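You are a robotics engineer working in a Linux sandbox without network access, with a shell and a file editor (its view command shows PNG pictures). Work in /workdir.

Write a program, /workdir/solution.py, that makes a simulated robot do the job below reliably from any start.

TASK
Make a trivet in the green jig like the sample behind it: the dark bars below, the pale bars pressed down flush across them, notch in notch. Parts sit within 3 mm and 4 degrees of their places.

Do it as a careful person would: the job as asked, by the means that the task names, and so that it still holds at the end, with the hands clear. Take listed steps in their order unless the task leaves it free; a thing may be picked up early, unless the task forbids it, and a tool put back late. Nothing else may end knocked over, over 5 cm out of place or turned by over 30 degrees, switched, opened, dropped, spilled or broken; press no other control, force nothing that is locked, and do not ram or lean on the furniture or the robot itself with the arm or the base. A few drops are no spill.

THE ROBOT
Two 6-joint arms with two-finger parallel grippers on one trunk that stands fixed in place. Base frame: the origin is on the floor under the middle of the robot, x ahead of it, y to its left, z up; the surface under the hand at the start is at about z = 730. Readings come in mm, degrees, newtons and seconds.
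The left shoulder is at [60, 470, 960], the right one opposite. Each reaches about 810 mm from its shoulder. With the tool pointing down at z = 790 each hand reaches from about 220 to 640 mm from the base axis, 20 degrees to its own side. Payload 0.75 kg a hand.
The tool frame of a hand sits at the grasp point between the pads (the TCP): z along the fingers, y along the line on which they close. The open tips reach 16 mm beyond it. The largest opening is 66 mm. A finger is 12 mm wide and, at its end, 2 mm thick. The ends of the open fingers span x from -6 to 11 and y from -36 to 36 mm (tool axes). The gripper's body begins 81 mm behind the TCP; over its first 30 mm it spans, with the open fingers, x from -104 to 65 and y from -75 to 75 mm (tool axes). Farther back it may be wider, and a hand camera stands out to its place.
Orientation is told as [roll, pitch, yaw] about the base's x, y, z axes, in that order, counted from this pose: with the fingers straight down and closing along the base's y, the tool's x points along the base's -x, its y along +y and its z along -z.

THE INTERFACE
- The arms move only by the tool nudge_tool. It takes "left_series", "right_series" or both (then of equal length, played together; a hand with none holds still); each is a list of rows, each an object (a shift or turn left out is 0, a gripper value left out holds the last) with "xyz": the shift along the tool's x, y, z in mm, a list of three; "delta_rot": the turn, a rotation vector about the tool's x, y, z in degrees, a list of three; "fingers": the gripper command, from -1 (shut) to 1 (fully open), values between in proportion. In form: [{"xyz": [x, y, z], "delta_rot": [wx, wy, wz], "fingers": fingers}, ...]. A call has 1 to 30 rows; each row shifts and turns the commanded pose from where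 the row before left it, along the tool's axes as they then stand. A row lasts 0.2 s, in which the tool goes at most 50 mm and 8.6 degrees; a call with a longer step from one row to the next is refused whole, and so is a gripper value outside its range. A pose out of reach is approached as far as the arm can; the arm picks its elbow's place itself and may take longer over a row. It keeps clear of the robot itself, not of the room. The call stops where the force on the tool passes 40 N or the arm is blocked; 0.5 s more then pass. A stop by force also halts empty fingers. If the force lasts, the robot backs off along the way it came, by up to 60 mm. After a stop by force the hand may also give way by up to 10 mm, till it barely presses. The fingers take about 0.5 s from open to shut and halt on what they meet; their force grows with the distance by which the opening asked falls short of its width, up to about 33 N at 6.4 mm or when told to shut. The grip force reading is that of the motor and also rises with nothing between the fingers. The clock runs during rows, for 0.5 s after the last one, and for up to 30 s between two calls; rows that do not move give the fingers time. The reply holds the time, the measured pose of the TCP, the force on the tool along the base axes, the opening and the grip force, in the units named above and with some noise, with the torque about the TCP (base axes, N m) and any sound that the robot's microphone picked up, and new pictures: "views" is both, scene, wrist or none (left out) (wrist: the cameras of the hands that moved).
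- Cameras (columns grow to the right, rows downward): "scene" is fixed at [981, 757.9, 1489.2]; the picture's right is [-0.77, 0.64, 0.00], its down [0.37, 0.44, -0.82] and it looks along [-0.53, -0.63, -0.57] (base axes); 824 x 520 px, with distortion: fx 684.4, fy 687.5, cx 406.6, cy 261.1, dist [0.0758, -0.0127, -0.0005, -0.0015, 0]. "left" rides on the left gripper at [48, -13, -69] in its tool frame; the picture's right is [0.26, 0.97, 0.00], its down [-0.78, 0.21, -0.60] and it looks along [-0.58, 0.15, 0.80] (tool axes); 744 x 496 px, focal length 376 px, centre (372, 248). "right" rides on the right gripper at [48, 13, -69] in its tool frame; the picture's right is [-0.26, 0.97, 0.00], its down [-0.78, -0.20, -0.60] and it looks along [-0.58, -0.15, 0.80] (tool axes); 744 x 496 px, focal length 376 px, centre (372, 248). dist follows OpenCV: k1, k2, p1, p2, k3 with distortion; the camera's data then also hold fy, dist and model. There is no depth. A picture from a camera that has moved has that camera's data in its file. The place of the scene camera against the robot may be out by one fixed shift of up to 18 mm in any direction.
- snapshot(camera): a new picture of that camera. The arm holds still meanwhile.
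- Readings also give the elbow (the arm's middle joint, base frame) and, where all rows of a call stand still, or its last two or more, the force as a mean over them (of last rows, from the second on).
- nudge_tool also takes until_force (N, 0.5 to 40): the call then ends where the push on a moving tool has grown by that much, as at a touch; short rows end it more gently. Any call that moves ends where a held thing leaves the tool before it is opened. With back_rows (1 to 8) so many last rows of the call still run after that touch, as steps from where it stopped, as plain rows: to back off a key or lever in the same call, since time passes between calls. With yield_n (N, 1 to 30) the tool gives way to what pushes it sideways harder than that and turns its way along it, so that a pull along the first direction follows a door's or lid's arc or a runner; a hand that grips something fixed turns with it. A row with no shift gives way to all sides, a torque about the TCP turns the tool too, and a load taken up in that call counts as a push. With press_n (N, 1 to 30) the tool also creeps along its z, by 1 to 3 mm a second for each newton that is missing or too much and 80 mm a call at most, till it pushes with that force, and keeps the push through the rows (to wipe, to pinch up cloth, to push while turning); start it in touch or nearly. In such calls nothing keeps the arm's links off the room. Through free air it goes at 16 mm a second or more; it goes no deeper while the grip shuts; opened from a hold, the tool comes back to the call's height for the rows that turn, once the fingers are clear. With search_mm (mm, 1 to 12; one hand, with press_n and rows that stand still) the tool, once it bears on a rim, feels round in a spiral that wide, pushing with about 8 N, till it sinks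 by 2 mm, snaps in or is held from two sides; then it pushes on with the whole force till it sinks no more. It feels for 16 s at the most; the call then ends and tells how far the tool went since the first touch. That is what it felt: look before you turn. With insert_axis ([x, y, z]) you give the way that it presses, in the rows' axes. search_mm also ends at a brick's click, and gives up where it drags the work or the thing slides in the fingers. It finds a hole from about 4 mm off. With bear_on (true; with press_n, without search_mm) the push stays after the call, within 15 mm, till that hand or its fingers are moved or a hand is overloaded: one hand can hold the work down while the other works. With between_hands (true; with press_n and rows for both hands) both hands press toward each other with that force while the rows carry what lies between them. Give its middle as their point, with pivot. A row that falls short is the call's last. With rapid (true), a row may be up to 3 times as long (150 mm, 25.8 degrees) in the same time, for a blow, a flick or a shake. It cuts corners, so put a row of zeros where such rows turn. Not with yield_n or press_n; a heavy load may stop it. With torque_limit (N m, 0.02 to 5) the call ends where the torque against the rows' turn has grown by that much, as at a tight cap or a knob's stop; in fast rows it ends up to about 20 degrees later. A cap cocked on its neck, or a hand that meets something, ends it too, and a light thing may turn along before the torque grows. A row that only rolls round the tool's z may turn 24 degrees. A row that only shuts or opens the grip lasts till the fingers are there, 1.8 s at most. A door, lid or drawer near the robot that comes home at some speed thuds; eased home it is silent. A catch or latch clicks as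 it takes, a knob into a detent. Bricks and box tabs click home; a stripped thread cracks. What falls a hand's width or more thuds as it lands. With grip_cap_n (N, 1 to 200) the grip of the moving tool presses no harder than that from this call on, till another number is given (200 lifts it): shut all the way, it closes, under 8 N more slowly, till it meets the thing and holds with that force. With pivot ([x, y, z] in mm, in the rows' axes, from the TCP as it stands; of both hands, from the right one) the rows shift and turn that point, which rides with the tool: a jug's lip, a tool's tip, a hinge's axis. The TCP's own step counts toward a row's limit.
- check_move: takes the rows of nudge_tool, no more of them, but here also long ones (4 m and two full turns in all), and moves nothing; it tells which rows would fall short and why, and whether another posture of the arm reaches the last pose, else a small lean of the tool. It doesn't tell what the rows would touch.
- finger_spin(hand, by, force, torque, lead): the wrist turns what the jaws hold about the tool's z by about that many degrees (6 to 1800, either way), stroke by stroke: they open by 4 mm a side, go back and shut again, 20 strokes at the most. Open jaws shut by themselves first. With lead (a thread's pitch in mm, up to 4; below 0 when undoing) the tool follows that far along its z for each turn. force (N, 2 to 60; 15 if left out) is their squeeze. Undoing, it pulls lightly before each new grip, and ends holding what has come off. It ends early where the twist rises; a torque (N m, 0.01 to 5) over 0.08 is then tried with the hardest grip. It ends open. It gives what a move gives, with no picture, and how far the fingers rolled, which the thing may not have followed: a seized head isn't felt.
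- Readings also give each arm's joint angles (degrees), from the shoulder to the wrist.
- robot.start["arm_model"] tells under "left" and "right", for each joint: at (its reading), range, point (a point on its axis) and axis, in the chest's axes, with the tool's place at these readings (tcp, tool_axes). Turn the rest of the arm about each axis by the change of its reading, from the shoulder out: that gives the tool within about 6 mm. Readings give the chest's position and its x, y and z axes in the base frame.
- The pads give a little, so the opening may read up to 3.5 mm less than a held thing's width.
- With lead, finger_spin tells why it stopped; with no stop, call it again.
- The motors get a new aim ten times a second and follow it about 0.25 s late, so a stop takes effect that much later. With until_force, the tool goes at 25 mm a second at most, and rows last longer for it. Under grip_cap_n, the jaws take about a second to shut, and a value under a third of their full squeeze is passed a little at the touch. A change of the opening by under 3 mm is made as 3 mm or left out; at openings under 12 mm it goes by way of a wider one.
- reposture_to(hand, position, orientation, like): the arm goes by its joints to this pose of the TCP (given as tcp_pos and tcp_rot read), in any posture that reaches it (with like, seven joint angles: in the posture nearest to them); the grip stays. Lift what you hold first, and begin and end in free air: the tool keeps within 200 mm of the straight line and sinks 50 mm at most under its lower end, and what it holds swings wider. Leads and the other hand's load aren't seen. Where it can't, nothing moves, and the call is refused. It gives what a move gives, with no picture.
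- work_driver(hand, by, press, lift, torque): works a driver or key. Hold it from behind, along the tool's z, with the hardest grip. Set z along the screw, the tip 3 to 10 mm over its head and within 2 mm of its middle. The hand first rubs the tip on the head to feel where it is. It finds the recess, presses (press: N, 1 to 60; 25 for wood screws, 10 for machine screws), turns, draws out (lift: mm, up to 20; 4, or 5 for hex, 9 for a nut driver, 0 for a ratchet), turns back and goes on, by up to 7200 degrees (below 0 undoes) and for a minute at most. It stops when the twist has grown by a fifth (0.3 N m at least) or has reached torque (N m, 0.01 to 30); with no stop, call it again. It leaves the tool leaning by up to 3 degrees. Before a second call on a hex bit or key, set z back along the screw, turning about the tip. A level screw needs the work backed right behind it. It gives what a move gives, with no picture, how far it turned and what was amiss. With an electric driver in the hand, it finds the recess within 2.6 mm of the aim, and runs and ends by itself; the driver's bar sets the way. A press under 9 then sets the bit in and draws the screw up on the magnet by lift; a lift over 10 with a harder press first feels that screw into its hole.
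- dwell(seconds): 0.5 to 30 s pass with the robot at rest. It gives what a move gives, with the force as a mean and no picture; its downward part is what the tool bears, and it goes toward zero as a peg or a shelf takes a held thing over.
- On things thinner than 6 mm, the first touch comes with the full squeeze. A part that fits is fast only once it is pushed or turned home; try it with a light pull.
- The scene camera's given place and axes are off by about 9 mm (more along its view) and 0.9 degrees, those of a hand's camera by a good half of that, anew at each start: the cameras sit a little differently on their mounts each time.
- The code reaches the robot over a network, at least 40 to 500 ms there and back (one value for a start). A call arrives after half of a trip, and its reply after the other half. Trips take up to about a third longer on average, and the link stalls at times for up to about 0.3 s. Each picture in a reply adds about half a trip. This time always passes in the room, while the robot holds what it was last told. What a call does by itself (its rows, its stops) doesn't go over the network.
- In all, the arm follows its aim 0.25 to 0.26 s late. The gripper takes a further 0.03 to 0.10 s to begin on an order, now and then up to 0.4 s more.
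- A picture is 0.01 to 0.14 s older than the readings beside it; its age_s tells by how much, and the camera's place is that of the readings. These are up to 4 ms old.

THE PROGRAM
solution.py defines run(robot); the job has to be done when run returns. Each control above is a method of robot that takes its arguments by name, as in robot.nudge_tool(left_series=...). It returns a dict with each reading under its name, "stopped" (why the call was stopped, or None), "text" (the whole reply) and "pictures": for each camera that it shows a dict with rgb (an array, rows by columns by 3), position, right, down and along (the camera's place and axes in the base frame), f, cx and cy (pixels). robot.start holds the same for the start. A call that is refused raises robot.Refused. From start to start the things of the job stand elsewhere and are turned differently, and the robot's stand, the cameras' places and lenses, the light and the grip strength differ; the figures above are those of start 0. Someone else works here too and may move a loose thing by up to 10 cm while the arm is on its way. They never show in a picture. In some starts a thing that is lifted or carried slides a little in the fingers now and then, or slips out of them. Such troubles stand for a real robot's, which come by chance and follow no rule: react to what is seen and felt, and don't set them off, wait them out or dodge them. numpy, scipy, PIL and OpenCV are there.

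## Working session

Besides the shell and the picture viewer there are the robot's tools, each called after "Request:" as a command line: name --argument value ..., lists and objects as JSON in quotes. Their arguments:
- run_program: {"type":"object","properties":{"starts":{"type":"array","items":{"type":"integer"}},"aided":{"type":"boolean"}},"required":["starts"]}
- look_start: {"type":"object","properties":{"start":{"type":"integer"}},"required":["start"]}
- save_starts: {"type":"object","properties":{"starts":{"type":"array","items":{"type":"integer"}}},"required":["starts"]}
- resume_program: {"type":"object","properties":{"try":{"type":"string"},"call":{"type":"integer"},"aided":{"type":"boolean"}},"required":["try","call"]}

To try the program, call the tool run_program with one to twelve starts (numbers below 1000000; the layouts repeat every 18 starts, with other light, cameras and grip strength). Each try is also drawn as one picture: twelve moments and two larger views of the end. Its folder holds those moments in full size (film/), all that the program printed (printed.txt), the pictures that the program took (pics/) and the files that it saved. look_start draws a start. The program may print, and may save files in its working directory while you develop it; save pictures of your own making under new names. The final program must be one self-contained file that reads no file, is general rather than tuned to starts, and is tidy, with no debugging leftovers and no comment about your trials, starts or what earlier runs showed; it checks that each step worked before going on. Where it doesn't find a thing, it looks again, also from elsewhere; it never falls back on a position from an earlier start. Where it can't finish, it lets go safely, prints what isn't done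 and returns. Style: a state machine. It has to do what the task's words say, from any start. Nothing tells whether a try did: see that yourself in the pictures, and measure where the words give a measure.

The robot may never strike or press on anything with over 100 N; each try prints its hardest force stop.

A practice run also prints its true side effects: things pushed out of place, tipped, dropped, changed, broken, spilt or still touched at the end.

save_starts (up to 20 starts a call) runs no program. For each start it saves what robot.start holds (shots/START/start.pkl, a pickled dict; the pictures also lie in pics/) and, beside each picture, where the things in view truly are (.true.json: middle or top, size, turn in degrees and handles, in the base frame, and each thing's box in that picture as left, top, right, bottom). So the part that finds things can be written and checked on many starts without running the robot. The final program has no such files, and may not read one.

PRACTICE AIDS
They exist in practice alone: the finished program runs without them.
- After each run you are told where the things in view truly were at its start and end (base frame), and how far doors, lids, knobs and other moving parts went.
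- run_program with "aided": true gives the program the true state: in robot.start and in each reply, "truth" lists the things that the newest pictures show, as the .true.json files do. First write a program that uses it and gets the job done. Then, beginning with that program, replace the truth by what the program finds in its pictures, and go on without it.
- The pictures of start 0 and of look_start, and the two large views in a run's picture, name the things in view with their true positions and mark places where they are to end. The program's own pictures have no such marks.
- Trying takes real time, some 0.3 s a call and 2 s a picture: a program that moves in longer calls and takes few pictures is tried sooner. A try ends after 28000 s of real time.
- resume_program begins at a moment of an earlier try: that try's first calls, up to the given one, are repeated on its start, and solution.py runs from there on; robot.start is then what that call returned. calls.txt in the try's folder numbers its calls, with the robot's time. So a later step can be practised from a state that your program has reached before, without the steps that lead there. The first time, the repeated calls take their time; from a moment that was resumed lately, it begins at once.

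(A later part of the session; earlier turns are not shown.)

```bash
cd /workdir; ls; wc -l src/*.py; cat src/i_job.py
```

```text
__pycache__
dev
pics
runs
shots
solution.py
src
start0
  101 src/a_head.py
  100 src/b_shapes.py
  191 src/c_pictures.py
   84 src/d_belief.py
  272 src/e_arm.py
  161 src/f_world.py
  220 src/g_search.py
  310 src/h_plans.py
  588 src/i_job.py
 2027 total

# ---------------------------------------------------------------- the job

State = enum.Enum("State", "SURVEY SEARCH CHOOSE APPROACH GRASP CARRY HAND_OVER LAY_DOWN INSERT PUSH_IN RELEASE "
                           "INSPECT STRAIGHTEN PRESS VERIFY RECOVER FINISH DONE")


class Job:
    """The state machine: each state is the method of that name, which returns the next state."""

    # Views of the table: place from the jig's middle (ahead, outward), the hand's heading and its distance.
    SIGHTS = ((0, 0, -40, 380), (60, 230, 0, 340), (0, 60, 180, 280), (-150, 200, 180, 330),
              (-170, 220, -90, 330), (-170, 90, -90, 330), (50, 220, -90, 350), (50, 300, 180, 350),
              (-60, 330, -45, 360), (140, 180, -30, 330), (-170, -40, -135, 350))
    # Doubts about a bar's pose: none, nudged on the table, steady in the fingers, in its lane.
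    UNMOVED = np.zeros(6)
    NUDGED = spread([3, 3, 0], [0, 0, 2])
    STEADY = spread([0.1, 0, 0.1], [0.1, 0.1, 0])
    SEATED = spread([0.5, 0.5, 3], [1, 1, 0.5])
    # Aims for a bar that is going in, in the order of trying: mm away from the shoulder, as the arm gives that way.
    AIMS = (-0.6, -2.0, 0.8, -3.3)
    # The share of its outline that a bar in its lane has to show: as it is let go, and among the other bars.
    CLEAR_ALONE, CLEAR_AMONG = {DARK: 0.55, PALE: 0.72}, {DARK: 0.3, PALE: 0.8}
    # How many choices of a bar and setbacks there may be in all before the job is given up.
    PATIENCE = 55

    def __init__(self, robot):
        self.world = World(robot)
        self.plan = self.arm = self.bar = self.gripped_face = self.clear_look = None
        self.effort = self.attempts = self.reviews = 0
        self.faults = []

    def run(self):
        state = State.SURVEY
        while state is not State.DONE:
            try:
                state = getattr(self, state.name.lower())()
            except Stopped as reason:
                print("Setback in %s: %s" % (state.name, reason))
                self.effort += 1
                state = State.RECOVER if self.effort < self.PATIENCE + 15 else State.DONE
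        for bar in self.world.bars:
            if bar.lane is None or bar in self.faults:
                print("Not done: the %s is not in its place." % bar.name)

    # Moving and looking.

    def other(self, arm):
        return next(other for other in self.world.arms.values() if other is not arm)

    def take_up(self, arm):
        """Makes this the working arm and parks any other out of its way."""
        for other in self.world.arms.values():
            tool = pose(hand_axes(-0.3 * other.outward, 0), (290, 440 * other.outward, 960))
            if other is not arm and np.linalg.norm(other.tool[:3, 3] - tool[:3, 3]) > 40:
                self.lift(other)
                other.move(tool, opening=FULL_OPENING)
        self.arm = arm

    @staticmethod
    def lift(arm, height=LIFT, **options):
        """Raises the hand straight up until it and its load are this far above the finished trivet."""
        rise = TABLE_Z + PLATE_HEIGHT + BAR_HEIGHT + height - carry(arm.tool, arm.extremes())[:, 2].min()
        if rise > 8 or options:
            tool = raised(arm.tool, max(rise, 0))
            joints = arm.joints_for(tool)
            if joints is None:
                joints = arm.reaching(arm.joints, FINGERTIP, carry(tool, FINGERTIP), [0, 1, 2])
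            arm.drive(joints, pace=20, learn=False, **options)

    def look_at(self, arms, place, heading, distance, gaze=STEEP):
        """A picture of a place by one of these hands, facing about along `heading`; None if out of reach."""
        _, joints, arm = min(((*vantage(arm, place, heading, distance, gaze), arm) for arm in arms),
                             key=lambda option: option[0] + 0.25 * (option[2] is not self.arm))
        if joints is None:
            return None
        self.take_up(arm)
        self.lift(arm)
        arm.drive(joints, opening=FULL_OPENING, look=True)
        return arm.view

    def sight(self, arm, ahead, outward, heading, distance):
        place = carry(self.world.jig.pose, [ahead, outward * arm.outward, 0])
        return self.look_at([arm], place, heading * arm.outward * DEG, distance)

    def miss(self, goal, point):
        return carry(self.arm.tool, point) - carry(goal, point)

    def descend(self, goal, point, heights, tolerance, **options):
        """Steps down to these heights over the goal and lines up at the last of them."""
        for height in heights:
            self.arm.creep(point, carry(raised(goal, height), point), **options)
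        self.line_up(goal, point, heights[-1], tolerance)

    def line_up(self, goal, point, height, tolerance, tries=4):
        for _ in range(tries):
            miss = self.miss(goal, point)
            if np.linalg.norm(miss[:2]) < tolerance and miss[2] < height + 2:
                return
            self.arm.creep(point, carry(raised(goal, min(height, miss[2])), point))

    # Finding things.

    def missing(self):
        return [bar for bar in self.world.bars if not bar.known]

    def jig_views(self):
        self.take_up(None)
        yield self.world.overview()
        for arm, ahead, outward in itertools.product(self.world.arms.values(), (480, 380), (0, 150)):
            yield self.look_at([arm], np.array([ahead, outward * arm.outward, TABLE_Z]), -0.7 * arm.outward, 420)

    def fit_camera(self, arm):
        """Learns how the camera sits from its fingers, seen in several lights, as glare may hide one of their edges."""
        world = self.world
        views = [world.view(arm.side, world.robot.start)] + [self.sight(arm, *sight) for sight in self.SIGHTS[1:3]]
        world.absorb(list(filter(None, views)), [arm], None, 50)

    def survey(self):
        """Finds the jig, the sample and the bars, and learns each arm's errors on the way."""
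        world = self.world
        for view in filter(None, self.jig_views()):
            if find_jig(world, view):
                find_sample(world, view)
                break
        else:
            print("The jig was not found.")
            return State.FINISH
        for side in SIDES[::-1]:
            arm = world.arms[side]
            self.fit_camera(arm)
            for view in filter(None, (self.sight(arm, *sight) for sight in self.SIGHTS[:4])):
                world.register(view)
                find_sample(world, view)
                find_bars(world, view)
                world.absorb([view])
        return State.CHOOSE

    def search_views(self):
        """Pictures of where the missing bars last were, then of the whole table, then of each part of it."""
        for bar, heading in itertools.product(self.missing(), np.array([0, 180, 90, -90]) * DEG):
            if bar.last_place is not None and not bar.known:
                yield self.look_at(self.world.arms.values(), bar.last_place, heading, 360)
        self.take_up(None)
        yield self.world.overview()
        for side in SIDES[::1 if self.missing()[0].material == DARK else -1]:
            for sight in self.SIGHTS[4:] + self.SIGHTS[:4]:
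                yield self.sight(self.world.arms[side], *sight)

    def search(self):
        """Looks for the missing bars, which may have been moved or may have fallen."""
        world, tried = self.world, []
        for view in filter(None, self.search_views()):
            world.absorb([view])
            find_bars(world, view)
            world.pin(view)
            for bar, frame in stray_strips(world, view):
                if sum(other is bar and np.linalg.norm(place - frame[:2, 3]) < 25 for other, place in tried) < 2:
                    tried.append((bar, frame[:2, 3]))
                    bar.known = self.examine(bar, frame, view)
                    if bar.known and self.settle(bar):
                        self.bar = bar
                        return self.way_home()
            if not self.missing():
                break
        for bar in self.missing():
            bar.searches += 1
        return State.CHOOSE

    def examine(self, bar, frame, first):
        """Looks at a strip of wood from more sides, to learn whether it is the bar and which way up it lies."""
        world, views = self.world, [first]
        for heading in yaw_of(frame) + np.array([90, -90, 130, -50]) * DEG:
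            world.put(bar, frame, np.zeros(6))
            view = self.look_at(world.arms.values(), frame[:3, 3], heading, 280, OBLIQUE)
            if view is None:
                break
            world.absorb([view], [self.arm, world.jig] + [other for other in world.bars if other is not bar])
            world.pin(view)
            views.append(view)
            if len(views) > 2:
                agreement = fit_stray(world, views, bar, frame)
                if agreement > 0.9 - 0.05 * len(views) or agreement < 0.45:
                    return agreement > 0.45
        return False

    def settle(self, bar):
        """Takes a bar that was found near the table to lie flat on it; tells whether it has fallen into a lane."""
        world, face = self.world, face_frame(bar.pose)
        level = TABLE_Z + section(bar.pose)[1] / 2
        if np.abs(carry(face, bar.ends)[:, 2] - level).max() < 4 and face[2, 2] > np.cos(15 * DEG):
            flat = flat_pose(*face[:2, 3], level, yaw_of(face))
            world.put(bar, flat @ inverse(quarter_turn(bar.pose)), self.NUDGED)
            world.absorb([self.arm.view])
        if bar.material == DARK or self.next_material() == PALE:
            standing = bar.pose[2, 2] > np.cos(15 * DEG) and not bar.jams
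            for lane in free_lanes(world, bar):
                beside, above = misfit(world, bar, lane)
                if is_wedged(world, bar, lane) or standing and beside < 2.5 and above < self.rim(bar) - 2:
                    bar.lane = lane
        return bar.lane is not None

    # Taking a bar.

    def next_material(self):
        return next((bar.material for bar in self.world.bars if bar.lane is None), None)

    def choose(self):
        """Picks the next bar to move; the dark ones all go in before the first pale one."""
        self.effort += 1
        if self.next_material() is None:
            return State.VERIFY
        if self.effort > self.PATIENCE or any(bar.jams > 5 for bar in self.world.bars):
            return State.FINISH
        searches = min((bar.searches for bar in self.missing()), default=np.inf)
        self.plan = next_transfer(self.world, self.next_material()) if searches else None
        if self.plan is None:
            return State.SEARCH if searches < 3 else State.FINISH
        self.bar, self.attempts = self.plan.bar, 0
        return State.APPROACH

    def pick_goal(self):
        return face_frame(self.bar.pose) @ self.plan.pick @ self.plan.grip

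    def still_there(self, widths):
        """Whether the bar is seen where it was, and so plainly that no missing bar can be lying on it."""
        world, view, bar = self.world, self.arm.view, self.bar
        agreement = world.follow(view, bar, widths)
        if agreement > 0.8 and bar.last_place is not None:
            return True
        return agreement > 0.7 * bool(self.missing()) and ends_fit(world, view, bar)

    def approach(self):
        """Comes over the bar and makes sure that it still lies there."""
        arm, bar = self.plan.arm, self.bar
        self.take_up(arm)
        self.lift(arm)
        arm.move(raised(self.pick_goal(), 85), opening=50, look=True)
        if self.still_there((self.NUDGED, 3 * self.NUDGED)):
            arm.hover(self.pick_goal(), FINGERTIP, 32, look=True)
            if self.still_there((self.UNMOVED, self.NUDGED)):
                return State.GRASP
        bar.failed_grips.append((arm.side, self.plan.grip))
        bar.lose()
        return State.CHOOSE

    def close_on(self, arm, face, skew):
        """Shuts the fingers on the bar, up to `skew` degrees off this face, and takes it to sit square in them."""
        bar = self.bar
        arm.grip(0)
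        if not -3.5 < arm.opening + 1 - section(face)[0] < 3 + skew / 4:
            raise Stopped("the fingers did not close on the bar")
        held = inverse(arm.tool) @ bar.pose @ face
        square = pose(turn([0, np.pi + pitch_in_hand(held), 0]), held[:3, 3] * [1, 0, 1])
        doubt = spread([0.7, 0.4, 1 + skew / 10], [1.5 + skew / 4, 1 + skew / 10, 0.7])
        self.gripped_face, self.clear_look, bar.jams = face, None, 0
        self.world.put(bar, square @ inverse(face), doubt, arm)

    def grasp(self):
        arm, bar, goal = self.arm, self.bar, self.pick_goal()
        self.descend(goal, FINGERTIP, [17], 2.5, opening=section(bar.pose)[0] + GRASP_ROOM)
        self.descend(goal, FINGERTIP, [6, 0], 1.4)
        if self.miss(goal, FINGERTIP)[2] > 3.5:
            raise Stopped("the fingers did not get down beside the bar")
        face = quarter_turn(bar.pose) @ flat_pose(0, 0, 0, np.pi * (self.plan.pick[0, 0] < 0))
        self.close_on(arm, face, abs(self.plan.pick[2, 1]) / DEG)
        arm.move(raised(arm.tool, LIFT), pace=20, look=True)
        return State.CARRY

    # With a bar in the hand.

    def watch_load(self):
        """Finds how the bar now sits in the fingers; false if the picture does not show it."""
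        world, view, bar = self.world, self.arm.view, self.bar
        if self.arm.opening < 9:
            raise Stopped("the bar has slipped out")
        held, steady = bar.value, self.clear_look and looks_the_same(world, view, self.clear_look, bar)
        agreement = world.follow(view, bar, [self.STEADY, slide(held)] + [3 * slide(held)] * (not steady))
        if agreement < 0.7 and not steady:
            guesses = [pose(place=(0, 0, sunk)) @ swung(held, angle)
                       for angle in np.arange(-90, 91, 10) * DEG for sunk in (0, 7)]
            agreement = world.refit([view], bar, [(guess, slide(guess)) for guess in guesses],
                                    max(agreement + 0.15, 0.77), 0.9) or agreement
        if agreement > 0.75:
            self.clear_look = view
        return agreement > 0

    def place_goal(self):
        target = seat(self.world, self.bar.material, self.plan.lane)
        return target @ self.plan.place @ inverse(self.bar.value @ self.gripped_face)

    def fit_to_insert(self):
        """Whether the bar, as it is seen to sit in the fingers, can go into its lane."""
        if not self.watch_load() or self.plan.lane is None:
            return False
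        things, goal = boxes(self.world), self.place_goal()
        grip_depth = BAR_HEIGHT / 2 - carry(inverse(self.bar.value), FINGERTIP)[2]
        return (self.arm.chain.slack(self.arm.joints_for(goal)) > -DEG and 2 < grip_depth < BAR_HEIGHT + 1
                and finger_room(raised(goal, 4.5), BAR_WIDTH + 4, things) > 0
                and distances(carry(goal, HAND_CORNERS[:-1]), things).min() > 3)

    def carry(self):
        """Takes the bar over its lane, unless it has to be turned over or gripped anew first."""
        fit = self.fit_to_insert()
        if self.attempts > 3 or self.effort > self.PATIENCE:
            return State.LAY_DOWN
        if not is_upright(self.gripped_face):
            return State.HAND_OVER
        if not fit:
            if self.plan.lane is not None:
                self.bar.failed_grips.append((self.arm.side, self.plan.grip))
            return State.LAY_DOWN
        self.arm.move(raised(self.place_goal(), LIFT), look=True)
        return State.INSERT

    def hand_over(self):
        """Turns the bar by a quarter: the other hand takes it at right angles to this one."""
        world, bar, giver, taker = self.world, self.bar, self.arm, self.other(self.arm)
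        chosen = meeting(world, bar, self.gripped_face, taker)
        if chosen is None:
            return State.LAY_DOWN
        self.lift(giver, 80)
        giver.move(chosen.tool, look=True)
        before = bar.value
        if not self.watch_load() or np.abs(carry(bar.value, bar.ends) - carry(before, bar.ends)).max() > 12:
            raise Stopped("the bar has moved in the fingers")
        try:
            for distance in (80, 32):
                taker.move(backed(bar.pose @ chosen.face @ chosen.grip, distance), opening=40, look=True)
                if not world.follow(taker.view, bar, (self.STEADY, slide(bar.value))):
                    raise Stopped("the other hand does not see the bar")
            for distance in (14, 4, 0):
                taker.creep(FINGERTIP, carry(backed(bar.pose @ chosen.face @ chosen.grip, distance), FINGERTIP))
            self.close_on(taker, chosen.face, 6)
        finally:
            holder, idle = bar.arm, self.other(bar.arm)
            self.arm = holder
            idle.grip(40)
            idle.move(backed(idle.tool, 70), pace=15)
            self.take_up(holder)
        taker.send([], look=True)
        return State.CARRY

    def lay_down(self):
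        """Lays the bar on bare table, for the other arm or for a new grip."""
        arm, bar = self.arm, self.bar
        rest, goal = resting_place(self.world, bar, self.gripped_face, self.plan.spot)
        self.plan = self.plan._replace(lane=None, spot=rest)
        self.lift(arm, 35)
        hanging = max(TABLE_Z - carry(goal, arm.extremes())[:, 2].min(), 0)
        arm.move(raised(goal, LIFT + hanging), look=True)
        self.watch_load()
        arm.hover(goal, FINGERTIP, 16, pace=12)
        for height in (6, 0):
            arm.creep(FINGERTIP, carry(raised(goal, height), FINGERTIP), learn=height > 0)
        arm.push(arm.reading_for(goal), FINGERTIP, 3)
        return State.RELEASE

    @staticmethod
    def rim(bar):
        """The height over its place at which a bar first meets the holders or the dark bars."""
        return HOLDER_HEIGHT if bar.material == DARK else BAR_HEIGHT

    def heights_left(self):
        """How far above its place the held bar still is at each of its outer notches."""
        goal, bar = self.place_goal(), self.bar
        return np.array([self.miss(goal, carry(bar.value, [along, 0, 0]))[2]
                         for along in notch_places(bar.length)[[0, -1]]])

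    def engaged(self):
        """Whether the held bar is so far in that lifting it might pull the trivet apart."""
        beside = np.linalg.norm(self.miss(self.place_goal(), self.bar.value[:3, 3])[:2])
        return beside < 5 and self.heights_left().min() < 6.5 and self.heights_left().mean() < 8

    def aimed(self, shift):
        goal = self.place_goal()
        outward = np.r_[(goal[:3, 3] - self.arm.chain.shoulder)[:2], 0, 0, 0, 0]
        return nudged(goal, shift * outward / np.linalg.norm(outward))

    def insert(self):
        """Lines the bar up by eye just above its lane and lowers it past the rim."""
        arm, bar, rim = self.arm, self.bar, self.rim(self.bar)
        for height in (28, 15, None):
            if not self.fit_to_insert() or not height and np.ptp(self.heights_left()) > 10:
                raise Stopped("the bar has moved in the fingers")
            if height:
                arm.hover(raised(self.place_goal(), rim / 2), bar.value[:3, 3], rim / 2 + height, look=True)
        goal, middle = self.aimed(self.AIMS[0]), bar.value[:3, 3]
        self.descend(goal, middle, [rim + 9, rim + 3.5], 1.0)
        arm.creep(middle, carry(raised(goal, rim - 5), middle), learn=False)
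        if self.heights_left().mean() > rim - 2.5:
            arm.push(arm.reading_for(raised(goal, rim - 3)), middle, 4)
        if self.heights_left().mean() > rim - 2:
            raise Stopped("the bar rests on the rim")
        return State.PUSH_IN

    def push_in(self):
        """Pushes the bar in. Where it hangs in the mouths of the notches, it is eased off and aimed a little aside."""
        arm, middle, mouth = self.arm, self.bar.value[:3, 3], BAR_HEIGHT / 2
        for number, goal in enumerate(map(self.aimed, self.AIMS)):
            if number:
                arm.creep(middle, carry(raised(goal, mouth + 4), middle), learn=False)
            if self.heights_left().mean() > mouth:
                self.line_up(goal, middle, mouth + 4, 1.0, tries=2)
                arm.creep(middle, carry(raised(goal, mouth - 3), middle), learn=False)
            if 2 < self.heights_left().mean() < mouth + 3:
                arm.push(arm.reading_for(goal), middle, 5)
            if np.abs(self.heights_left() - mouth).max() > 2.5:
                break
        if 2 < self.heights_left().mean() < mouth + 3:
            arm.push(arm.reading_for(goal), middle, 10)
        if not self.engaged():
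            raise Stopped("the bar did not go down")
        return State.RELEASE

    def release(self):
        world, arm, bar = self.world, self.arm, self.bar
        width = arm.opening
        if width < 9:
            raise Stopped("the bar has slipped out")
        with contextlib.suppress(Stopped):
            arm.push(arm.joints, FINGERTIP, 0)
        arm.grip(width + GRASP_ROOM)
        if arm.opening < width + 7:
            arm.grip(width + GRASP_ROOM + 4)
        bar.lane = self.plan.lane
        if bar.lane is None:
            world.put(bar, self.plan.spot, self.NUDGED)
        else:
            world.put(bar, seat(world, bar.material, bar.lane), self.SEATED)
        self.lift(arm, 15)
        self.lift(arm, 65, opening=FULL_OPENING, look=True)
        return State.INSPECT

    # With the bar let go.

    def inspect(self):
        """Sees whether the bar lies as it should now that the fingers are off it."""
        world, view, bar = self.world, self.arm.view, self.bar
        if bar.lane is None:
            if self.attempts or world.follow(view, bar, (self.UNMOVED, 2 * self.NUDGED)) < 0.6:
                bar.lose()
            return State.VERIFY if self.attempts > 1 else State.CHOOSE
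        guesses = [(bar.value, self.UNMOVED), (bar.value, spread(3, 2))]
        guesses += [(raised(bar.value, 5) @ rolled(roll * DEG), spread(2, 3)) for roll in (15, -15, 30, -30)]
        seen = world.refit([view], bar, guesses, self.CLEAR_ALONE[bar.material], 0.85, 0.08)
        if seen and (misfit(world, bar, bar.lane)[0] < 2.8 or is_wedged(world, bar, bar.lane)):
            return self.way_home()
        bar.lose()
        return State.CHOOSE

    def way_home(self):
        askew = self.bar.pose[2, 2] < np.cos(14 * DEG)
        return State.STRAIGHTEN if askew and self.bar.jams < 2 else State.PRESS

    def straighten(self):
        """Rights a bar that is stuck askew in its lane by shutting the fingers on it there."""
        world, bar = self.world, self.bar
        bar.jams += 1
        home = seat(world, bar.material, bar.lane)
        plans = [transfer(world, arm, bar, home, bar.lane) for arm in world.arms.values()]
        self.plan = min(filter(None, plans), key=lambda plan: plan.cost, default=None)
        if self.plan is None:
            return State.PRESS
        arm, goal = self.plan.arm, home @ self.plan.place @ self.plan.grip
        self.take_up(arm)
        self.lift(arm)
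        arm.move(raised(goal, LIFT), opening=50, look=True)
        world.absorb([arm.view])
        arm.hover(goal, FINGERTIP, 32)
        self.descend(goal, FINGERTIP, [22], 2, opening=BAR_HEIGHT + GRASP_ROOM)
        self.descend(goal, FINGERTIP, [10, 4], 1.4)
        arm.grip(0)
        arm.push(arm.reading_for(goal), FINGERTIP, 5)
        return State.RELEASE

    def press(self):
        """Presses the bar home with the shut fingertips and feels whether it lies flush at both ends.

        If it stands a little proud, it is pressed harder and all along, from its lower end on."""
        world, bar = self.world, self.bar
        home = seat(world, bar.material, bar.lane)
        tooth = min(1.5 * PITCH, bar.length / 2 - 8)
        offsets = notch_places(bar.length) if bar.material == PALE else (-tooth, tooth)
        places = sorted(carry(home, block(offsets, [0], [BAR_HEIGHT / 2])),
                        key=lambda place: np.linalg.norm(place - self.arm.chain.shoulder))
        ends = places[0], places[-1]
        heights = self.press_along(ends, 17)
        if heights and max(heights) > 1.5 and min(heights) < 7:
            heights = self.press_along(places if heights[0] < heights[1] else places[::-1], 24)
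            heights = heights and self.press_along(ends, 17)
        self.lift(self.arm)
        if heights and max(heights) < 3.5:
            bar.jams = 0
            world.put(bar, home, self.SEATED)
        else:
            bar.jams += 1
            bar.lose()
        return State.CHOOSE

    def press_along(self, places, force):
        """How far above each place the fingertips stay; None as soon as they feel that the bar is not in its lane."""
        heights = []
        for place in places:
            heights.append(self.press_on(place, force))
            if not -4 < heights[-1] < 12:
                return None
        return heights

    def press_on(self, place, force):
        """Presses on a place, if a hand reaches it, and tells how far above it the fingertips stayed."""
        way = pressing_pose(self.world, place, self.arm)
        if way is None:
            return 0.0
        arm, goal, point = way
        turning = np.linalg.norm(twist_between(arm.tool, goal)[3:])
        if arm is not self.arm or arm.opening > 5 or turning > 0.3:
            self.take_up(arm)
            self.lift(arm)
            arm.move(raised(goal, 45), opening=0, look=True)
            self.world.absorb([arm.view])
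        arm.hover(goal, point, 20)
        self.descend(goal, point, [11], 2)
        height = self.miss(goal, point)[2]
        if height < 16:
            with contextlib.suppress(Stopped):
                arm.push(arm.reading_for(goal), point, force)
            height = self.miss(goal, point)[2]
        arm.move(raised(goal, 22), learn=False)
        return height

    def verify(self):
        """Looks over the bars in the jig from both sides; those that do not lie right are to be looked at anew."""
        world = self.world
        seen = {bar: 0.0 for bar in world.bars if bar.lane is not None}
        for bar in seen:
            world.put(bar, seat(world, bar.material, bar.lane), self.SEATED)
        for arm in (self.arm, self.other(self.arm)):
            for view in filter(None, (self.sight(arm, 0, 0, heading, 260) for heading in (-135, -45))):
                world.register(view)
                seen = {bar: max(share, world.agreement([view], bar)) for bar, share in seen.items()}
        self.faults = []
        for bar, share in seen.items():
            beside, above = misfit(world, bar, bar.lane)
            felt_flush = is_covered(world, bar) or self.reviews > 0
            if share < self.CLEAR_AMONG[bar.material] or beside > 2.5 or above > 2.5 + 2 * felt_flush:
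                self.faults.append(bar)
        free = [bar for bar in self.faults if not is_covered(world, bar)]
        self.reviews += self.next_material() is None
        if self.reviews > 2 or len(self.faults) - len(free) > 3:
            return State.FINISH
        for bar in free:
            bar.lose()
        return State.FINISH if self.next_material() is None else State.CHOOSE

    def recover(self):
        """Gets the hand clear after a setback and goes on from what it now holds."""
        arm, bar = self.arm, self.bar
        if arm is None:
            return State.SURVEY if bar is None else State.CHOOSE
        if bar and bar.arm and arm.opening > 9:
            if self.plan.lane is not None and self.engaged():
                return State.RELEASE
            self.attempts += 1
            if self.attempts > 7:
                self.plan = self.plan._replace(lane=None, spot=bar.pose)
                return State.RELEASE
            self.lift(arm, 45, look=True)
            return State.CARRY
        if self.plan and bar.known and bar.lane is None:
            if bar.arm is None:
                bar.failed_grips.append((arm.side, self.plan.grip))
            bar.lose()
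        self.plan = None
        if arm.opening > 5:
            arm.grip(min(max(arm.opening + 8, BAR_WIDTH + GRASP_ROOM), FULL_OPENING))
        self.lift(arm)
        if bar is None:
            return State.SURVEY
        return State.CHOOSE if bar.lane is None else State.PRESS

    def finish(self):
        self.take_up(None)
        return State.DONE


def run(robot):
    Job(robot).run()
```

```bash
cd /workdir; cat src/a_head.py src/e_arm.py
```

```text
"""Builds the cross-lap trivet in the green jig.

Lengths are in mm and angles in radians. Poses are 4 x 4 matrices in the base frame.
"""
import contextlib
import enum
import itertools
from collections import namedtuple

import cv2
import numpy as np
from scipy.spatial import ConvexHull
from scipy.spatial.transform import Rotation

DEG = np.pi / 180
SIDES = ("left", "right")
TABLE, GREEN, WHITE, DARK, PALE, BLACK = range(6)
HIDDEN = -1

TABLE_Z = 730.0
PLATE_HALF = np.array([127.7, 111.8])
PLATE_HEIGHT = 12.0
HOLDER_HEIGHT = 8.2
PITCH = 38.0
BAR_WIDTH, BAR_HEIGHT = 14.0, 18.0
NOTCH_WIDTH, NOTCH_CHAMFER = 15.0, 1.5
LANE_LENGTHS = (124.0, 190.0, 218.0, 190.0, 124.0)
FINGERTIP = np.array([3.7, 0.0, 16.0])
FULL_OPENING = 66.0
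HAND_CORNERS = np.array([(x, y, -81) for x in (-30, 15, 58) for y in (-76, -38, 0, 38, 76)]
                        + [(x, y, -48) for x in (-24, 31) for y in (-42, 42)]
                        + [(-104, y, -97) for y in (-24, 24)] + [(48, 0, -64), FINGERTIP], float)
CHEST_FRONT, CHEST_TOP = 174.0, 850.0


# ---------------------------------------------------------------- poses

def turn(vector):
    return cv2.Rodrigues(np.asarray(vector, float))[0]


def turn_vector(rotation):
    return Rotation.from_matrix(rotation).as_rotvec()


def pose(rotation=np.eye(3), place=(0, 0, 0)):
    result = np.eye(4)
    result[:3, :3], result[:3, 3] = rotation, place
    return result


def flat_pose(x, y, z, yaw=0.0):
    return pose(turn([0, 0, yaw]), (x, y, z))


def rolled(angle):
    return pose(turn([angle, 0, 0]))


def inverse(frame):
    return pose(frame[:3, :3].T, -frame[:3, :3].T @ frame[:3, 3])


def carry(frame, points):
    return np.asarray(points) @ frame[:3, :3].T + frame[:3, 3]


def nudged(frame, twist):
    """The frame shifted by twist[:3] and turned about its own origin by twist[3:]."""
    return pose(turn(twist[3:]) @ frame[:3, :3], frame[:3, 3] + twist[:3])


def raised(frame, height):
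    return pose(frame[:3, :3], frame[:3, 3] + [0, 0, height])


def backed(tool, distance):
    return tool @ pose(place=(0, 0, -distance))


def yaw_of(frame):
    return np.arctan2(frame[1, 0], frame[0, 0])


def twist_between(start, end):
    return np.r_[end[:3, 3] - start[:3, 3], turn_vector(end[:3, :3] @ start[:3, :3].T)]


def lever(arm):
    """Matrix that moves the reference point of a twist by `arm`."""
    x, y, z = arm
    result = np.eye(6)
    result[:3, 3:] = [[0, z, -y], [-z, 0, x], [y, -x, 0]]
    return result


def spread(shift, angle):
    """Six standard deviations from those of the shift (mm) and of the turn (degrees)."""
    return np.r_[np.ones(3) * shift, np.ones(3) * angle * DEG]


# ---------------------------------------------------------------- arms

class Chain:
    """The kinematics of one arm, as its readings count."""

    JOINTS = [0, 1, 3, 4, 5, 6]

    def __init__(self, start, side):
        model, chest = start["arm_model"][side], np.array(start["chest position"]).round()
        self.home = np.array(model["at"])[self.JOINTS] * DEG
        self.limits = np.array(model["range"])[self.JOINTS] * DEG
        self.points = np.array(model["point"])[self.JOINTS] + chest
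        axes = np.array(model["axis"])[self.JOINTS]
        self.axes = axes / np.linalg.norm(axes, axis=1)[:, None]
        self.tool = pose(Rotation.from_matrix(np.array(model["tool_axes"]).T).as_matrix(), model["tcp"] + chest)
        self.shoulder = self.points[1]

    def solve(self, joints):
        """The tool's pose, the Jacobian at the TCP and a point on each joint's axis."""
        rotation, shift, axes, points = np.eye(3), np.zeros(3), [], []
        for axis, point, angle in zip(self.axes, self.points, joints - self.home):
            axes.append(rotation @ axis)
            points.append(rotation @ point + shift)
            rotation = rotation @ turn(axis * angle)
            shift = points[-1] - rotation @ point
        tool, axes, points = pose(rotation, shift) @ self.tool, np.array(axes), np.array(points)
        return tool, np.vstack([np.cross(axes, tool[:3, 3] - points).T, axes.T]), points

    def forward(self, joints):
        return self.solve(joints)[0]

    def guess(self, tool):
        """Joint angles near those of the elbow-up posture for this pose; None beyond the arm's length."""
        upper, fore = (np.linalg.norm(self.points[b] - self.points[a]) for a, b in ((1, 2), (2, 4)))

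        def angles(wrist):
            x, y, z = wrist - self.shoulder
            span = np.linalg.norm([x, y, z])
            bend = np.arccos(np.clip((span ** 2 - upper ** 2 - fore ** 2) / (2 * upper * fore), -1, 1))
            return np.array([np.arctan2(y, x) * self.axes[0, 2], np.arccos(z / span) - bend / 2, bend])

        wrist = tool[:3, 3] - np.linalg.norm(self.tool[:3, 3] - self.points[4]) * tool[:3, 2]
        if np.linalg.norm(wrist - self.shoulder) > upper + fore - 1:
            return None
        joints = np.r_[self.home[:3] + angles(wrist) - angles(self.points[4]), 0, np.pi / 2, 0]
        joints[4] = np.pi - joints[1] - joints[2]
        level = self.forward(joints)
        x, y, _ = level[:3, :3].T @ tool[:3, 0]
        joints[5] = np.arctan2(y, x) * np.sign(self.axes[5] @ self.tool[:3, 2])
        return joints

    def backward(self, tool, joints=None):
        """Joint angles for this pose, or None."""
        joints = self.guess(tool) if joints is None else joints
        for _ in range(0 if joints is None else 25):
            now, jacobian, _ = self.solve(joints)
            step = np.linalg.lstsq(jacobian, twist_between(now, tool), rcond=None)[0]
            largest = np.abs(step).max()
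            joints = joints + step / max(1.0, largest / 0.3)
            if largest < 1e-5:
                joints[5] = (joints[5] + np.pi) % (2 * np.pi) - np.pi
                return joints
        return None

    def slack(self, joints):
        """The least angle left to a joint's end, a stretched elbow or a straight wrist."""
        if joints is None:
            return -np.inf
        return min((joints - self.limits[:, 0]).min(), (self.limits[:, 1] - joints).min(),
                   (joints[2] - 20 * DEG) / 2, joints[4] - 12 * DEG)


class Stopped(Exception):
    """A move ended early."""


class Arm:
    """One arm: where its tool truly is, and moves that allow for its soft, sticking joints."""

    WOBBLE = spread(1.1, 0.2)
    FRICTION = np.array([0.13, 1.1, 0.25, 0.15, 0.15, 0.15]) * DEG
    WRIST = np.arange(6) >= 3
    STIFFNESS = np.array([43, 265, 227, 10, 37, 10]) * 1000.0

    def __init__(self, world, side):
        start, belief = world.robot.start, world.belief
        self.world, self.side = world, side
        self.chain = Chain(start, side)
        self.offsets = belief.add(Numbers(6), np.array([1.3, 1.3, 1.3, 3, 3, 3]) * DEG)
        self.sag = belief.add(Numbers(6), np.array([0, 0.5, 0.7, 0.7, 0.7, 0]) * DEG)
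        self.wobble = belief.add(Numbers(6), self.WOBBLE)
        self.joints = self.chain.home
        self.read(start)
        mount = inverse(self.chain.forward(self.joints)) @ told_pose(start["pictures"][side])
        self.camera = belief.add(Body(mount, arm=self), spread(4.5, 0.4))
        self.aim, self.view = self.joints.copy(), None
        self.droop = np.array([0, 0.7, 0, 0, 0.2, 0]) * DEG
        self.outward = 1 if side == "left" else -1

    def read(self, reply):
        before = self.joints
        told = pose(Rotation.from_euler("xyz", reply[self.side + "_tcp_rot"], degrees=True).as_matrix()
                    @ np.diag([-1.0, 1.0, -1.0]), reply[self.side + "_tcp_pos"])
        coarse = np.array(reply[self.side + "_joint angles"])[Chain.JOINTS] * DEG
        tool, jacobian, _ = self.chain.solve(coarse)
        noise = spread(0.12, 0.07)
        system = np.vstack([jacobian / noise[:, None], np.eye(6) / (0.035 * DEG)])
        step = np.linalg.lstsq(system, np.r_[twist_between(tool, told) / noise, np.zeros(6)], rcond=None)[0]
        self.joints = coarse + np.clip(step, -0.1 * DEG, 0.1 * DEG)
        self.opening = reply[self.side + "_grip_width"]
        keep = 0.97 * np.exp(-np.linalg.norm(self.joints - before) / (30 * DEG))
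        self.wobble.value = self.wobble.value * keep
        self.world.belief.loosen(self.wobble, self.WOBBLE * np.sqrt(1 - keep ** 2), keep)

    # Where the tool is.

    def load(self, joints):
        """Each joint's lever to the hand's weight, as a share of half a metre."""
        tool, jacobian, _ = self.chain.solve(joints)
        return -(lever(-110 * tool[:3, 2]) @ jacobian)[2] / 500

    def bent(self, joints):
        return self.offsets.value + self.sag.value * self.load(joints)

    def tool_at(self, joints):
        tool = self.chain.forward(joints + self.bent(joints))
        return nudged(raised(tool, self.world.stand.value[0]), self.wobble.value)

    @property
    def tool(self):
        return self.tool_at(self.joints)

    def joints_for(self, tool):
        """The readings at which the tool truly has this pose, or None."""
        joints = self.chain.backward(raised(nudged(tool, -self.wobble.value), -self.world.stand.value[0]))
        return None if joints is None else joints - self.bent(joints - self.offsets.value)

    def motion(self, point, size):
        """The tool's twist about `point` per error of the believed quantities."""
        tool, jacobian, _ = self.chain.solve(self.joints + self.offsets.value)
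        result = np.zeros((6, size))
        result[:, self.offsets.slot] = jacobian
        result[:, self.sag.slot] = jacobian * self.load(self.joints)
        result[:, self.wobble.slot] = np.eye(6)
        result[2, self.world.stand.slot] = 1
        return lever(point - tool[:3, 3]) @ result

    def extremes(self):
        """The corners of the hand and the ends of what it holds, in the tool frame."""
        return np.vstack([HAND_CORNERS] + [carry(bar.value, bar.ends) for bar in self.world.bars if bar.arm is self])

    def fingers(self, part):
        return [(FINGER_SOLIDS[sign][part], self.tool @ pose(place=(0, sign * self.opening / 2, 0)))
                for sign in (-1, 1)]

    def bulk(self):
        """Rough shapes of the palm and the links, which hide things from other cameras."""
        points = self.chain.solve(self.joints + self.offsets.value)[2]
        shapes = [(PALM_SOLID, self.tool)]
        for a, b in ((points[1], points[2]), (points[2], points[4])):
            rotation = Rotation.align_vectors([b - a], [[0, 0, 1]])[0].as_matrix()
            shapes.append((LINK_SOLID, pose(rotation, a)))
        return shapes

    # Moves.

    def send(self, path, opening=None, rest=1, look=False):
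        """Commands the joint angles in `path`, a row each, and rests; with `look` it then takes a picture."""
        rows, last = [], self.chain.forward(self.aim)
        for joints in path:
            tool = self.chain.forward(joints)
            step = inverse(last) @ tool
            rows.append({"xyz": step[:3, 3].tolist(), "delta_rot": (turn_vector(step[:3, :3]) / DEG).tolist()})
            last = tool
        rows += [{"xyz": [0, 0, 0]} for _ in range(rest)]
        if opening is not None:
            rows[0]["fingers"] = float(2 * opening / FULL_OPENING - 1)
        for first in range(0, len(rows), 30):
            options = {"views": "wrist"} if look and first + 30 >= len(rows) else {}
            options[self.side + "_series"] = rows[first:first + 30]
            try:
                reply = self.world.robot.nudge_tool(**options)
            except self.world.robot.Refused as refusal:
                raise Stopped(refusal)
            self.world.read(reply)
            if reply["stopped"] or "out of reach" in reply["text"]:
                self.aim = self.joints.copy()
                raise Stopped(reply["stopped"] or "out of reach")
            self.aim = [self.aim, *path[:first + 30]][-1]
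        if look:
            self.view = self.world.view(self.side, reply)

    def path_to(self, aim, pace):
        """Rows from the present aim to a new one that neither dip below the two nor cut into the chest."""
        aim = np.clip(aim, self.chain.limits[:, 0] + 0.3 * DEG, self.chain.limits[:, 1] - 0.3 * DEG)
        aim[2] = max(aim[2], 16 * DEG)
        points = self.extremes()
        first, last = (carry(self.chain.forward(joints), points) for joints in (self.aim, aim))
        room = min(chest_room(first), chest_room(last), 25)
        rates = np.array([self.chain.solve(self.aim + share * (aim - self.aim))[1] @ (aim - self.aim)
                          for share in np.linspace(0, 1, 5)])
        count = int(max(np.linalg.norm(rates[:, :3], axis=1).max() / pace,
                        np.linalg.norm(rates[:, 3:], axis=1).max() / (7 * DEG), 0.01) + 0.999)
        path = []
        for share in np.arange(1, count + 1) / count:
            joints = self.aim + share * (aim - self.aim)
            tool, jacobian, _ = self.chain.solve(joints)
            passing = carry(tool, points)
            dip = max((1 - share) * first[:, 2].min() + share * last[:, 2].min() - passing[:, 2].min(), 0)
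            inside = max(room - chest_room(passing + [0, 0, dip]), 0)
            joints[1] += (dip + inside) / jacobian[2, 1]
            path.append(joints)
        return path

    def drive(self, joints, still=False, pace=34, learn=True, **options):
        """One move to these readings. Joints marked `still` keep their present aim."""
        start = self.joints
        aim = np.where(still, self.aim, joints - self.droop + np.sign(joints - start) * self.FRICTION)
        self.send(self.path_to(aim, pace), **options)
        if learn:
            slid = np.abs(self.joints - start) > 0.12 * DEG
            self.droop += np.where(still, 0, np.where(slid, 0.85, 0.5 * ~self.WRIST)) * (self.joints - joints)

    def reading_for(self, tool):
        joints = self.joints_for(tool)
        if joints is None:
            raise Stopped("out of reach")
        return joints

    def move(self, tool, **options):
        self.drive(self.reading_for(tool), **options)

    def reaching(self, joints, point, place, free):
        """Changes the `free` joints so that as many coordinates of the tool's `point` are those of `place`."""
        joints, count = joints.copy(), len(free)
        for _ in range(4):
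            tool = self.tool_at(joints)
            jacobian = lever(tool[:3, :3] @ point) @ self.chain.solve(joints)[1]
            joints[free] += np.linalg.solve(jacobian[:count, free], (place - carry(tool, point))[:count])
        return joints

    def hover(self, goal, point, height, **options):
        """Brings `point` of the tool to `height` over where it is at `goal`, with the wrist set for the goal."""
        joints = self.reading_for(goal)
        still = self.WRIST & (np.abs(joints - self.joints) < 0.3 * DEG)
        joints = np.where(still, self.joints, joints)
        self.drive(self.reaching(joints, point, carry(raised(goal, height), point), [0, 1, 2]), still, **options)

    def creep(self, point, place, **options):
        """A fine move of `point` by the big joints. The shoulder sticks, so it is spared small steps."""
        joints = self.reaching(self.joints, point, place, [0, 1, 2])
        if -DEG < joints[1] - self.joints[1] < 0.2 * DEG:
            joints = self.reaching(self.joints, point, place, [0, 2])
        self.drive(joints, np.abs(joints - self.joints) < 0.025 * DEG, pace=10, **options)

    def push(self, joints, point, force):
        """Aims so far beyond these readings that `point` bears down with this force."""
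        tool, jacobian, _ = self.chain.solve(joints + self.offsets.value)
        jacobian = lever(tool[:3, :3] @ point) @ jacobian
        bend = -force * jacobian[2] / self.STIFFNESS
        aim = joints - self.droop + bend + np.clip(bend, -self.FRICTION, self.FRICTION)
        self.send(self.path_to(aim, 8))

    def grip(self, opening):
        self.send([], opening=opening, rest=2)


def chest_room(points):
    """How far the nearest of these points is from the slab that carries the arms."""
    return np.maximum(points[:, 0] - CHEST_FRONT, points[:, 2] - CHEST_TOP).min()
```

```bash
cd /workdir; cat dev/pi.py; python3 dev/pi.py 014 017 020 021 | tail -60; ls runs | tail -8; cat dev/mk; cat dev/sum.py
```

```text
import glob,re,sys,collections
import numpy as np
N=collections.Counter(); first=[]
for d in sorted(sum((glob.glob(f'/workdir/runs/{r}_*') for r in sys.argv[1:]),[])):
    cur=None; seqs=[]
    for l in open(d+'/trace.txt'):
        if l.startswith('#'): cur=[l.split()[0]+l.split()[2][0]+l.split()[3][0]+l.split()[4],[]]; seqs.append(cur)
        m=re.match(r'\s+(creep|push|hover) #\d+ along (\S+) across (\S+)/(\S+) h (\S+)/(\S+)( F .* (\d+))?',l)
        if m and cur: cur[1].append((m[1],float(m[2]),(float(m[3])+float(m[4]))/2,(float(m[5])+float(m[6]))/2,m[8]))
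        if 'Setback' in l and cur: cur[1].append(('FAIL',0,0,0,None))
    k=0
    for name,s in seqs:
        if not re.search(r'[lr]p\d',name) or not s: continue
        k+=1
        low=[e for e in s if e[3]<13.5 and e[4]!='0']; n=sum(e[4]=='5' for e in low); N[min(k,2),n]+=1
        if n>=3 or any(e[0]=='FAIL' for e in s) or max([abs(e[1]) for e in low]+[0])>3:
            print(d[-8:],k,name,' '.join(('FAIL' if e[0]=='FAIL' else f"{'P'+e[4]+':' if e[4] else ''}{e[1]:+.1f}@{e[3]:.0f}") for e in low))
print(sorted(N.items()))
start107 5 #508lp124 FAIL
start112 1 #212rp124 -0.0@9 P5:+0.5@9 +2.0@13 -1.6@9 P5:-1.2@9 -1.0@9 -0.7@9 -0.4@9 +1.2@9 P5:+1.3@9 -2.1@9 P5:-2.1@9 P10:-2.2@8 FAIL -0.1@9 P5:+3.5@5 P10:+4.0@4
start112 4 #354rp190 FAIL -0.1@7 P5:-0.2@1
start113 2 #225rp218 FAIL FAIL
start114 1 #203rp190 FAIL
start114 2 #231rp190 FAIL
start114 7 #386rp124 -1.1@12 -0.9@9 P5:-0.2@8 -0.8@9 -4.8@8 P5:-4.6@8 -3.3@8 P5:-3.0@8 -4.1@9 P5:-3.8@8 P10:-4.1@8
start116 2 #211rp190 -1.7@12 -1.0@13 -2.0@9 -1.9@9 P5:-1.5@9 -1.1@9 P5:-0.8@8 +0.9@6 P5:-0.9@1
start119 5 #332rp124 FAIL
start119 6 #407rp124 -0.2@12 +0.4@12 -0.5@11 +0.1@9 P5:-2.0@2 P10:-4.1@-2
start124 4 #316rp190 FAIL FAIL
start125 1 #202rp124 -3.1@8 -1.1@11 +0.1@6 P5:-0.4@0
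start125 5 #351lp124 FAIL
start125 6 #374lp124 P4:+1.0@10 +1.2@11 +0.5@10 -0.0@8 P5:+1.6@3 P10:+3.0@1 FAIL
start131 5 #309rp124 FAIL
start133 5 #326rp124 FAIL
start134 4 #264rp190 -0.5@13 -0.3@10 P5:+0.1@8 -1.5@12 -2.0@12 FAIL -0.3@13 +0.0@6 P5:-0.6@1
start201 3 #277rp124 +0.5@8 P5:+0.6@7 +0.9@11 +0.5@11 -0.4@11 -0.4@8 P5:-0.2@8 +0.0@8 P5:+0.3@8 -1.6@12 -1.7@12 -1.9@12 -1.0@8 P5:-0.7@8 P10:-0.8@8 FAIL -1.4@12 -1.7@5 P5:-2.5@-0
start206 3 #230rp218 -1.4@9 P5:-1.5@8 -2.0@8 P5:-1.7@8 -2.0@8 P5:-1.6@8 -5.0@9 P5:-4.1@8 P10:-4.1@8 FAIL -0.2@8 P5:-1.5@0
start206 5 #318rp124 P4:-4.8@11 -4.5@11 -2.6@11 +0.1@10 P5:+0.0@5 P10:-1.2@-1
start207 2 #229rp218 +0.3@13 +0.4@9 P5:+0.5@9 +0.6@9 +0.8@9 +0.7@9 +0.7@9 P5:+0.7@9 +0.7@9 P5:+0.7@9 -2.9@10 -2.9@9 -2.5@9 -2.2@9 P5:-2.0@9 P10:-2.0@8 FAIL -1.6@9 P5:-3.3@1
start208 1 #170rp124 FAIL -0.7@10 P5:-1.4@3 P10:-1.4@1
start213 5 #338rp124 P4:-6.3@11 -2.0@13 -1.1@13 +1.1@8 P5:+0.1@2
start215 1 #193rp124 -1.2@8 P5:-1.0@8 -1.0@8 P5:-1.1@8 -0.8@8 P5:-0.7@8 -6.1@9 P5:-6.6@8 P10:-6.2@6 FAIL -0.0@10 P5:+0.7@8 -0.6@11 -0.9@11 -0.2@9 P5:+0.4@8 +0.6@8 P5:+1.2@6 P10:+1.6@4
start215 5 #424lp124 +0.6@13 +0.4@11 P5:+3.4@1
start217 1 #225rp190 +0.3@8 P5:+0.3@8 +0.0@9 P5:-0.1@8 -0.1@8 P5:-0.3@0
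start227 4 #329rp190 P4:-9.0@8 P5:-8.3@7 P10:-8.4@5 FAIL +0.1@11 P5:-0.4@5 P10:-1.1@1
start229 1 #177rp218 -3.1@10 -2.6@10 -2.5@9 -0.3@7 P5:-0.7@-0
start229 5 #324rp124 P4:-7.3@11 -3.7@12 -0.6@13 +1.1@6 P5:+0.1@1
start230 4 #302rp190 -0.4@10 -0.1@9 P5:+0.1@9 -2.8@8 P5:-3.5@3 P10:-3.5@0
start232 4 #299rp190 FAIL
start232 5 #311rp190 +1.3@9 P5:-0.5@7 P10:-1.0@5 FAIL
start233 1 #202rp124 FAIL
start233 2 #213rp124 FAIL
[((1, 0), 2), ((1, 1), 38), ((1, 2), 5), ((1, 3), 1), ((1, 5), 1), ((1, 7), 1), ((2, 0), 10), ((2, 1), 181), ((2, 2), 11), ((2, 3), 1), ((2, 4), 1), ((2, 5), 3)]
021_start215
021_start216
021_start217
021_start227
021_start229
021_start230
021_start232
021_start233
#!/bin/bash
cd /workdir; cat src/[a-z]_*.py dev/dbg.py dev/trace.py "$@" > solution.py; python3 -m py_compile solution.py
import sys,glob,re
for d in sorted(glob.glob(f'/workdir/runs/{sys.argv[1]}_*'),key=lambda d:int(d.split('start')[1])):
    try: L=open(d+'/trace.txt').read().split('\n')
    except Exception: print(d,'no trace'); continue
    ev=[]; cur=''
    for l in L:
        if l.startswith('#'):
            m=re.match(r'#(\d+) t=\d+ (\w)\w+ (\w)\w+ (\d+)',l); cur=f'#{m[1]}{m[2].upper()}{m[3]}{m[4]}'
        elif 'Setback' in l: ev.append(cur+':'+re.sub(r'stopped in row \d+ \(\w+ hand\): ','',l[11:]).replace('the ','')[:44])
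        elif 'examined' in l: ev.append('ex'+l.split()[1][0])
        elif 'TEST' in l: ev.append(cur+':'+l[5:9])
        elif 'hand_over #' in l: ev.append('HO')
        elif 'ends do not' in l: ev.append('ends')
        elif 'lay_down #' in l: ev.append('lay')
        elif 'n=47' in l: ev.append(cur+':pivot'+l.split()[4])
        elif 'force 24' in l: ev.append(cur+':p24 h'+l.split()[-1])
        elif 'verify v' in l and not l.endswith('FINISH'): ev.append('REPRESS'+l[l.rindex('['):])
    print(d.split('start')[1],sum(l.startswith('#') for l in L),'|',' '.join(ev))
```

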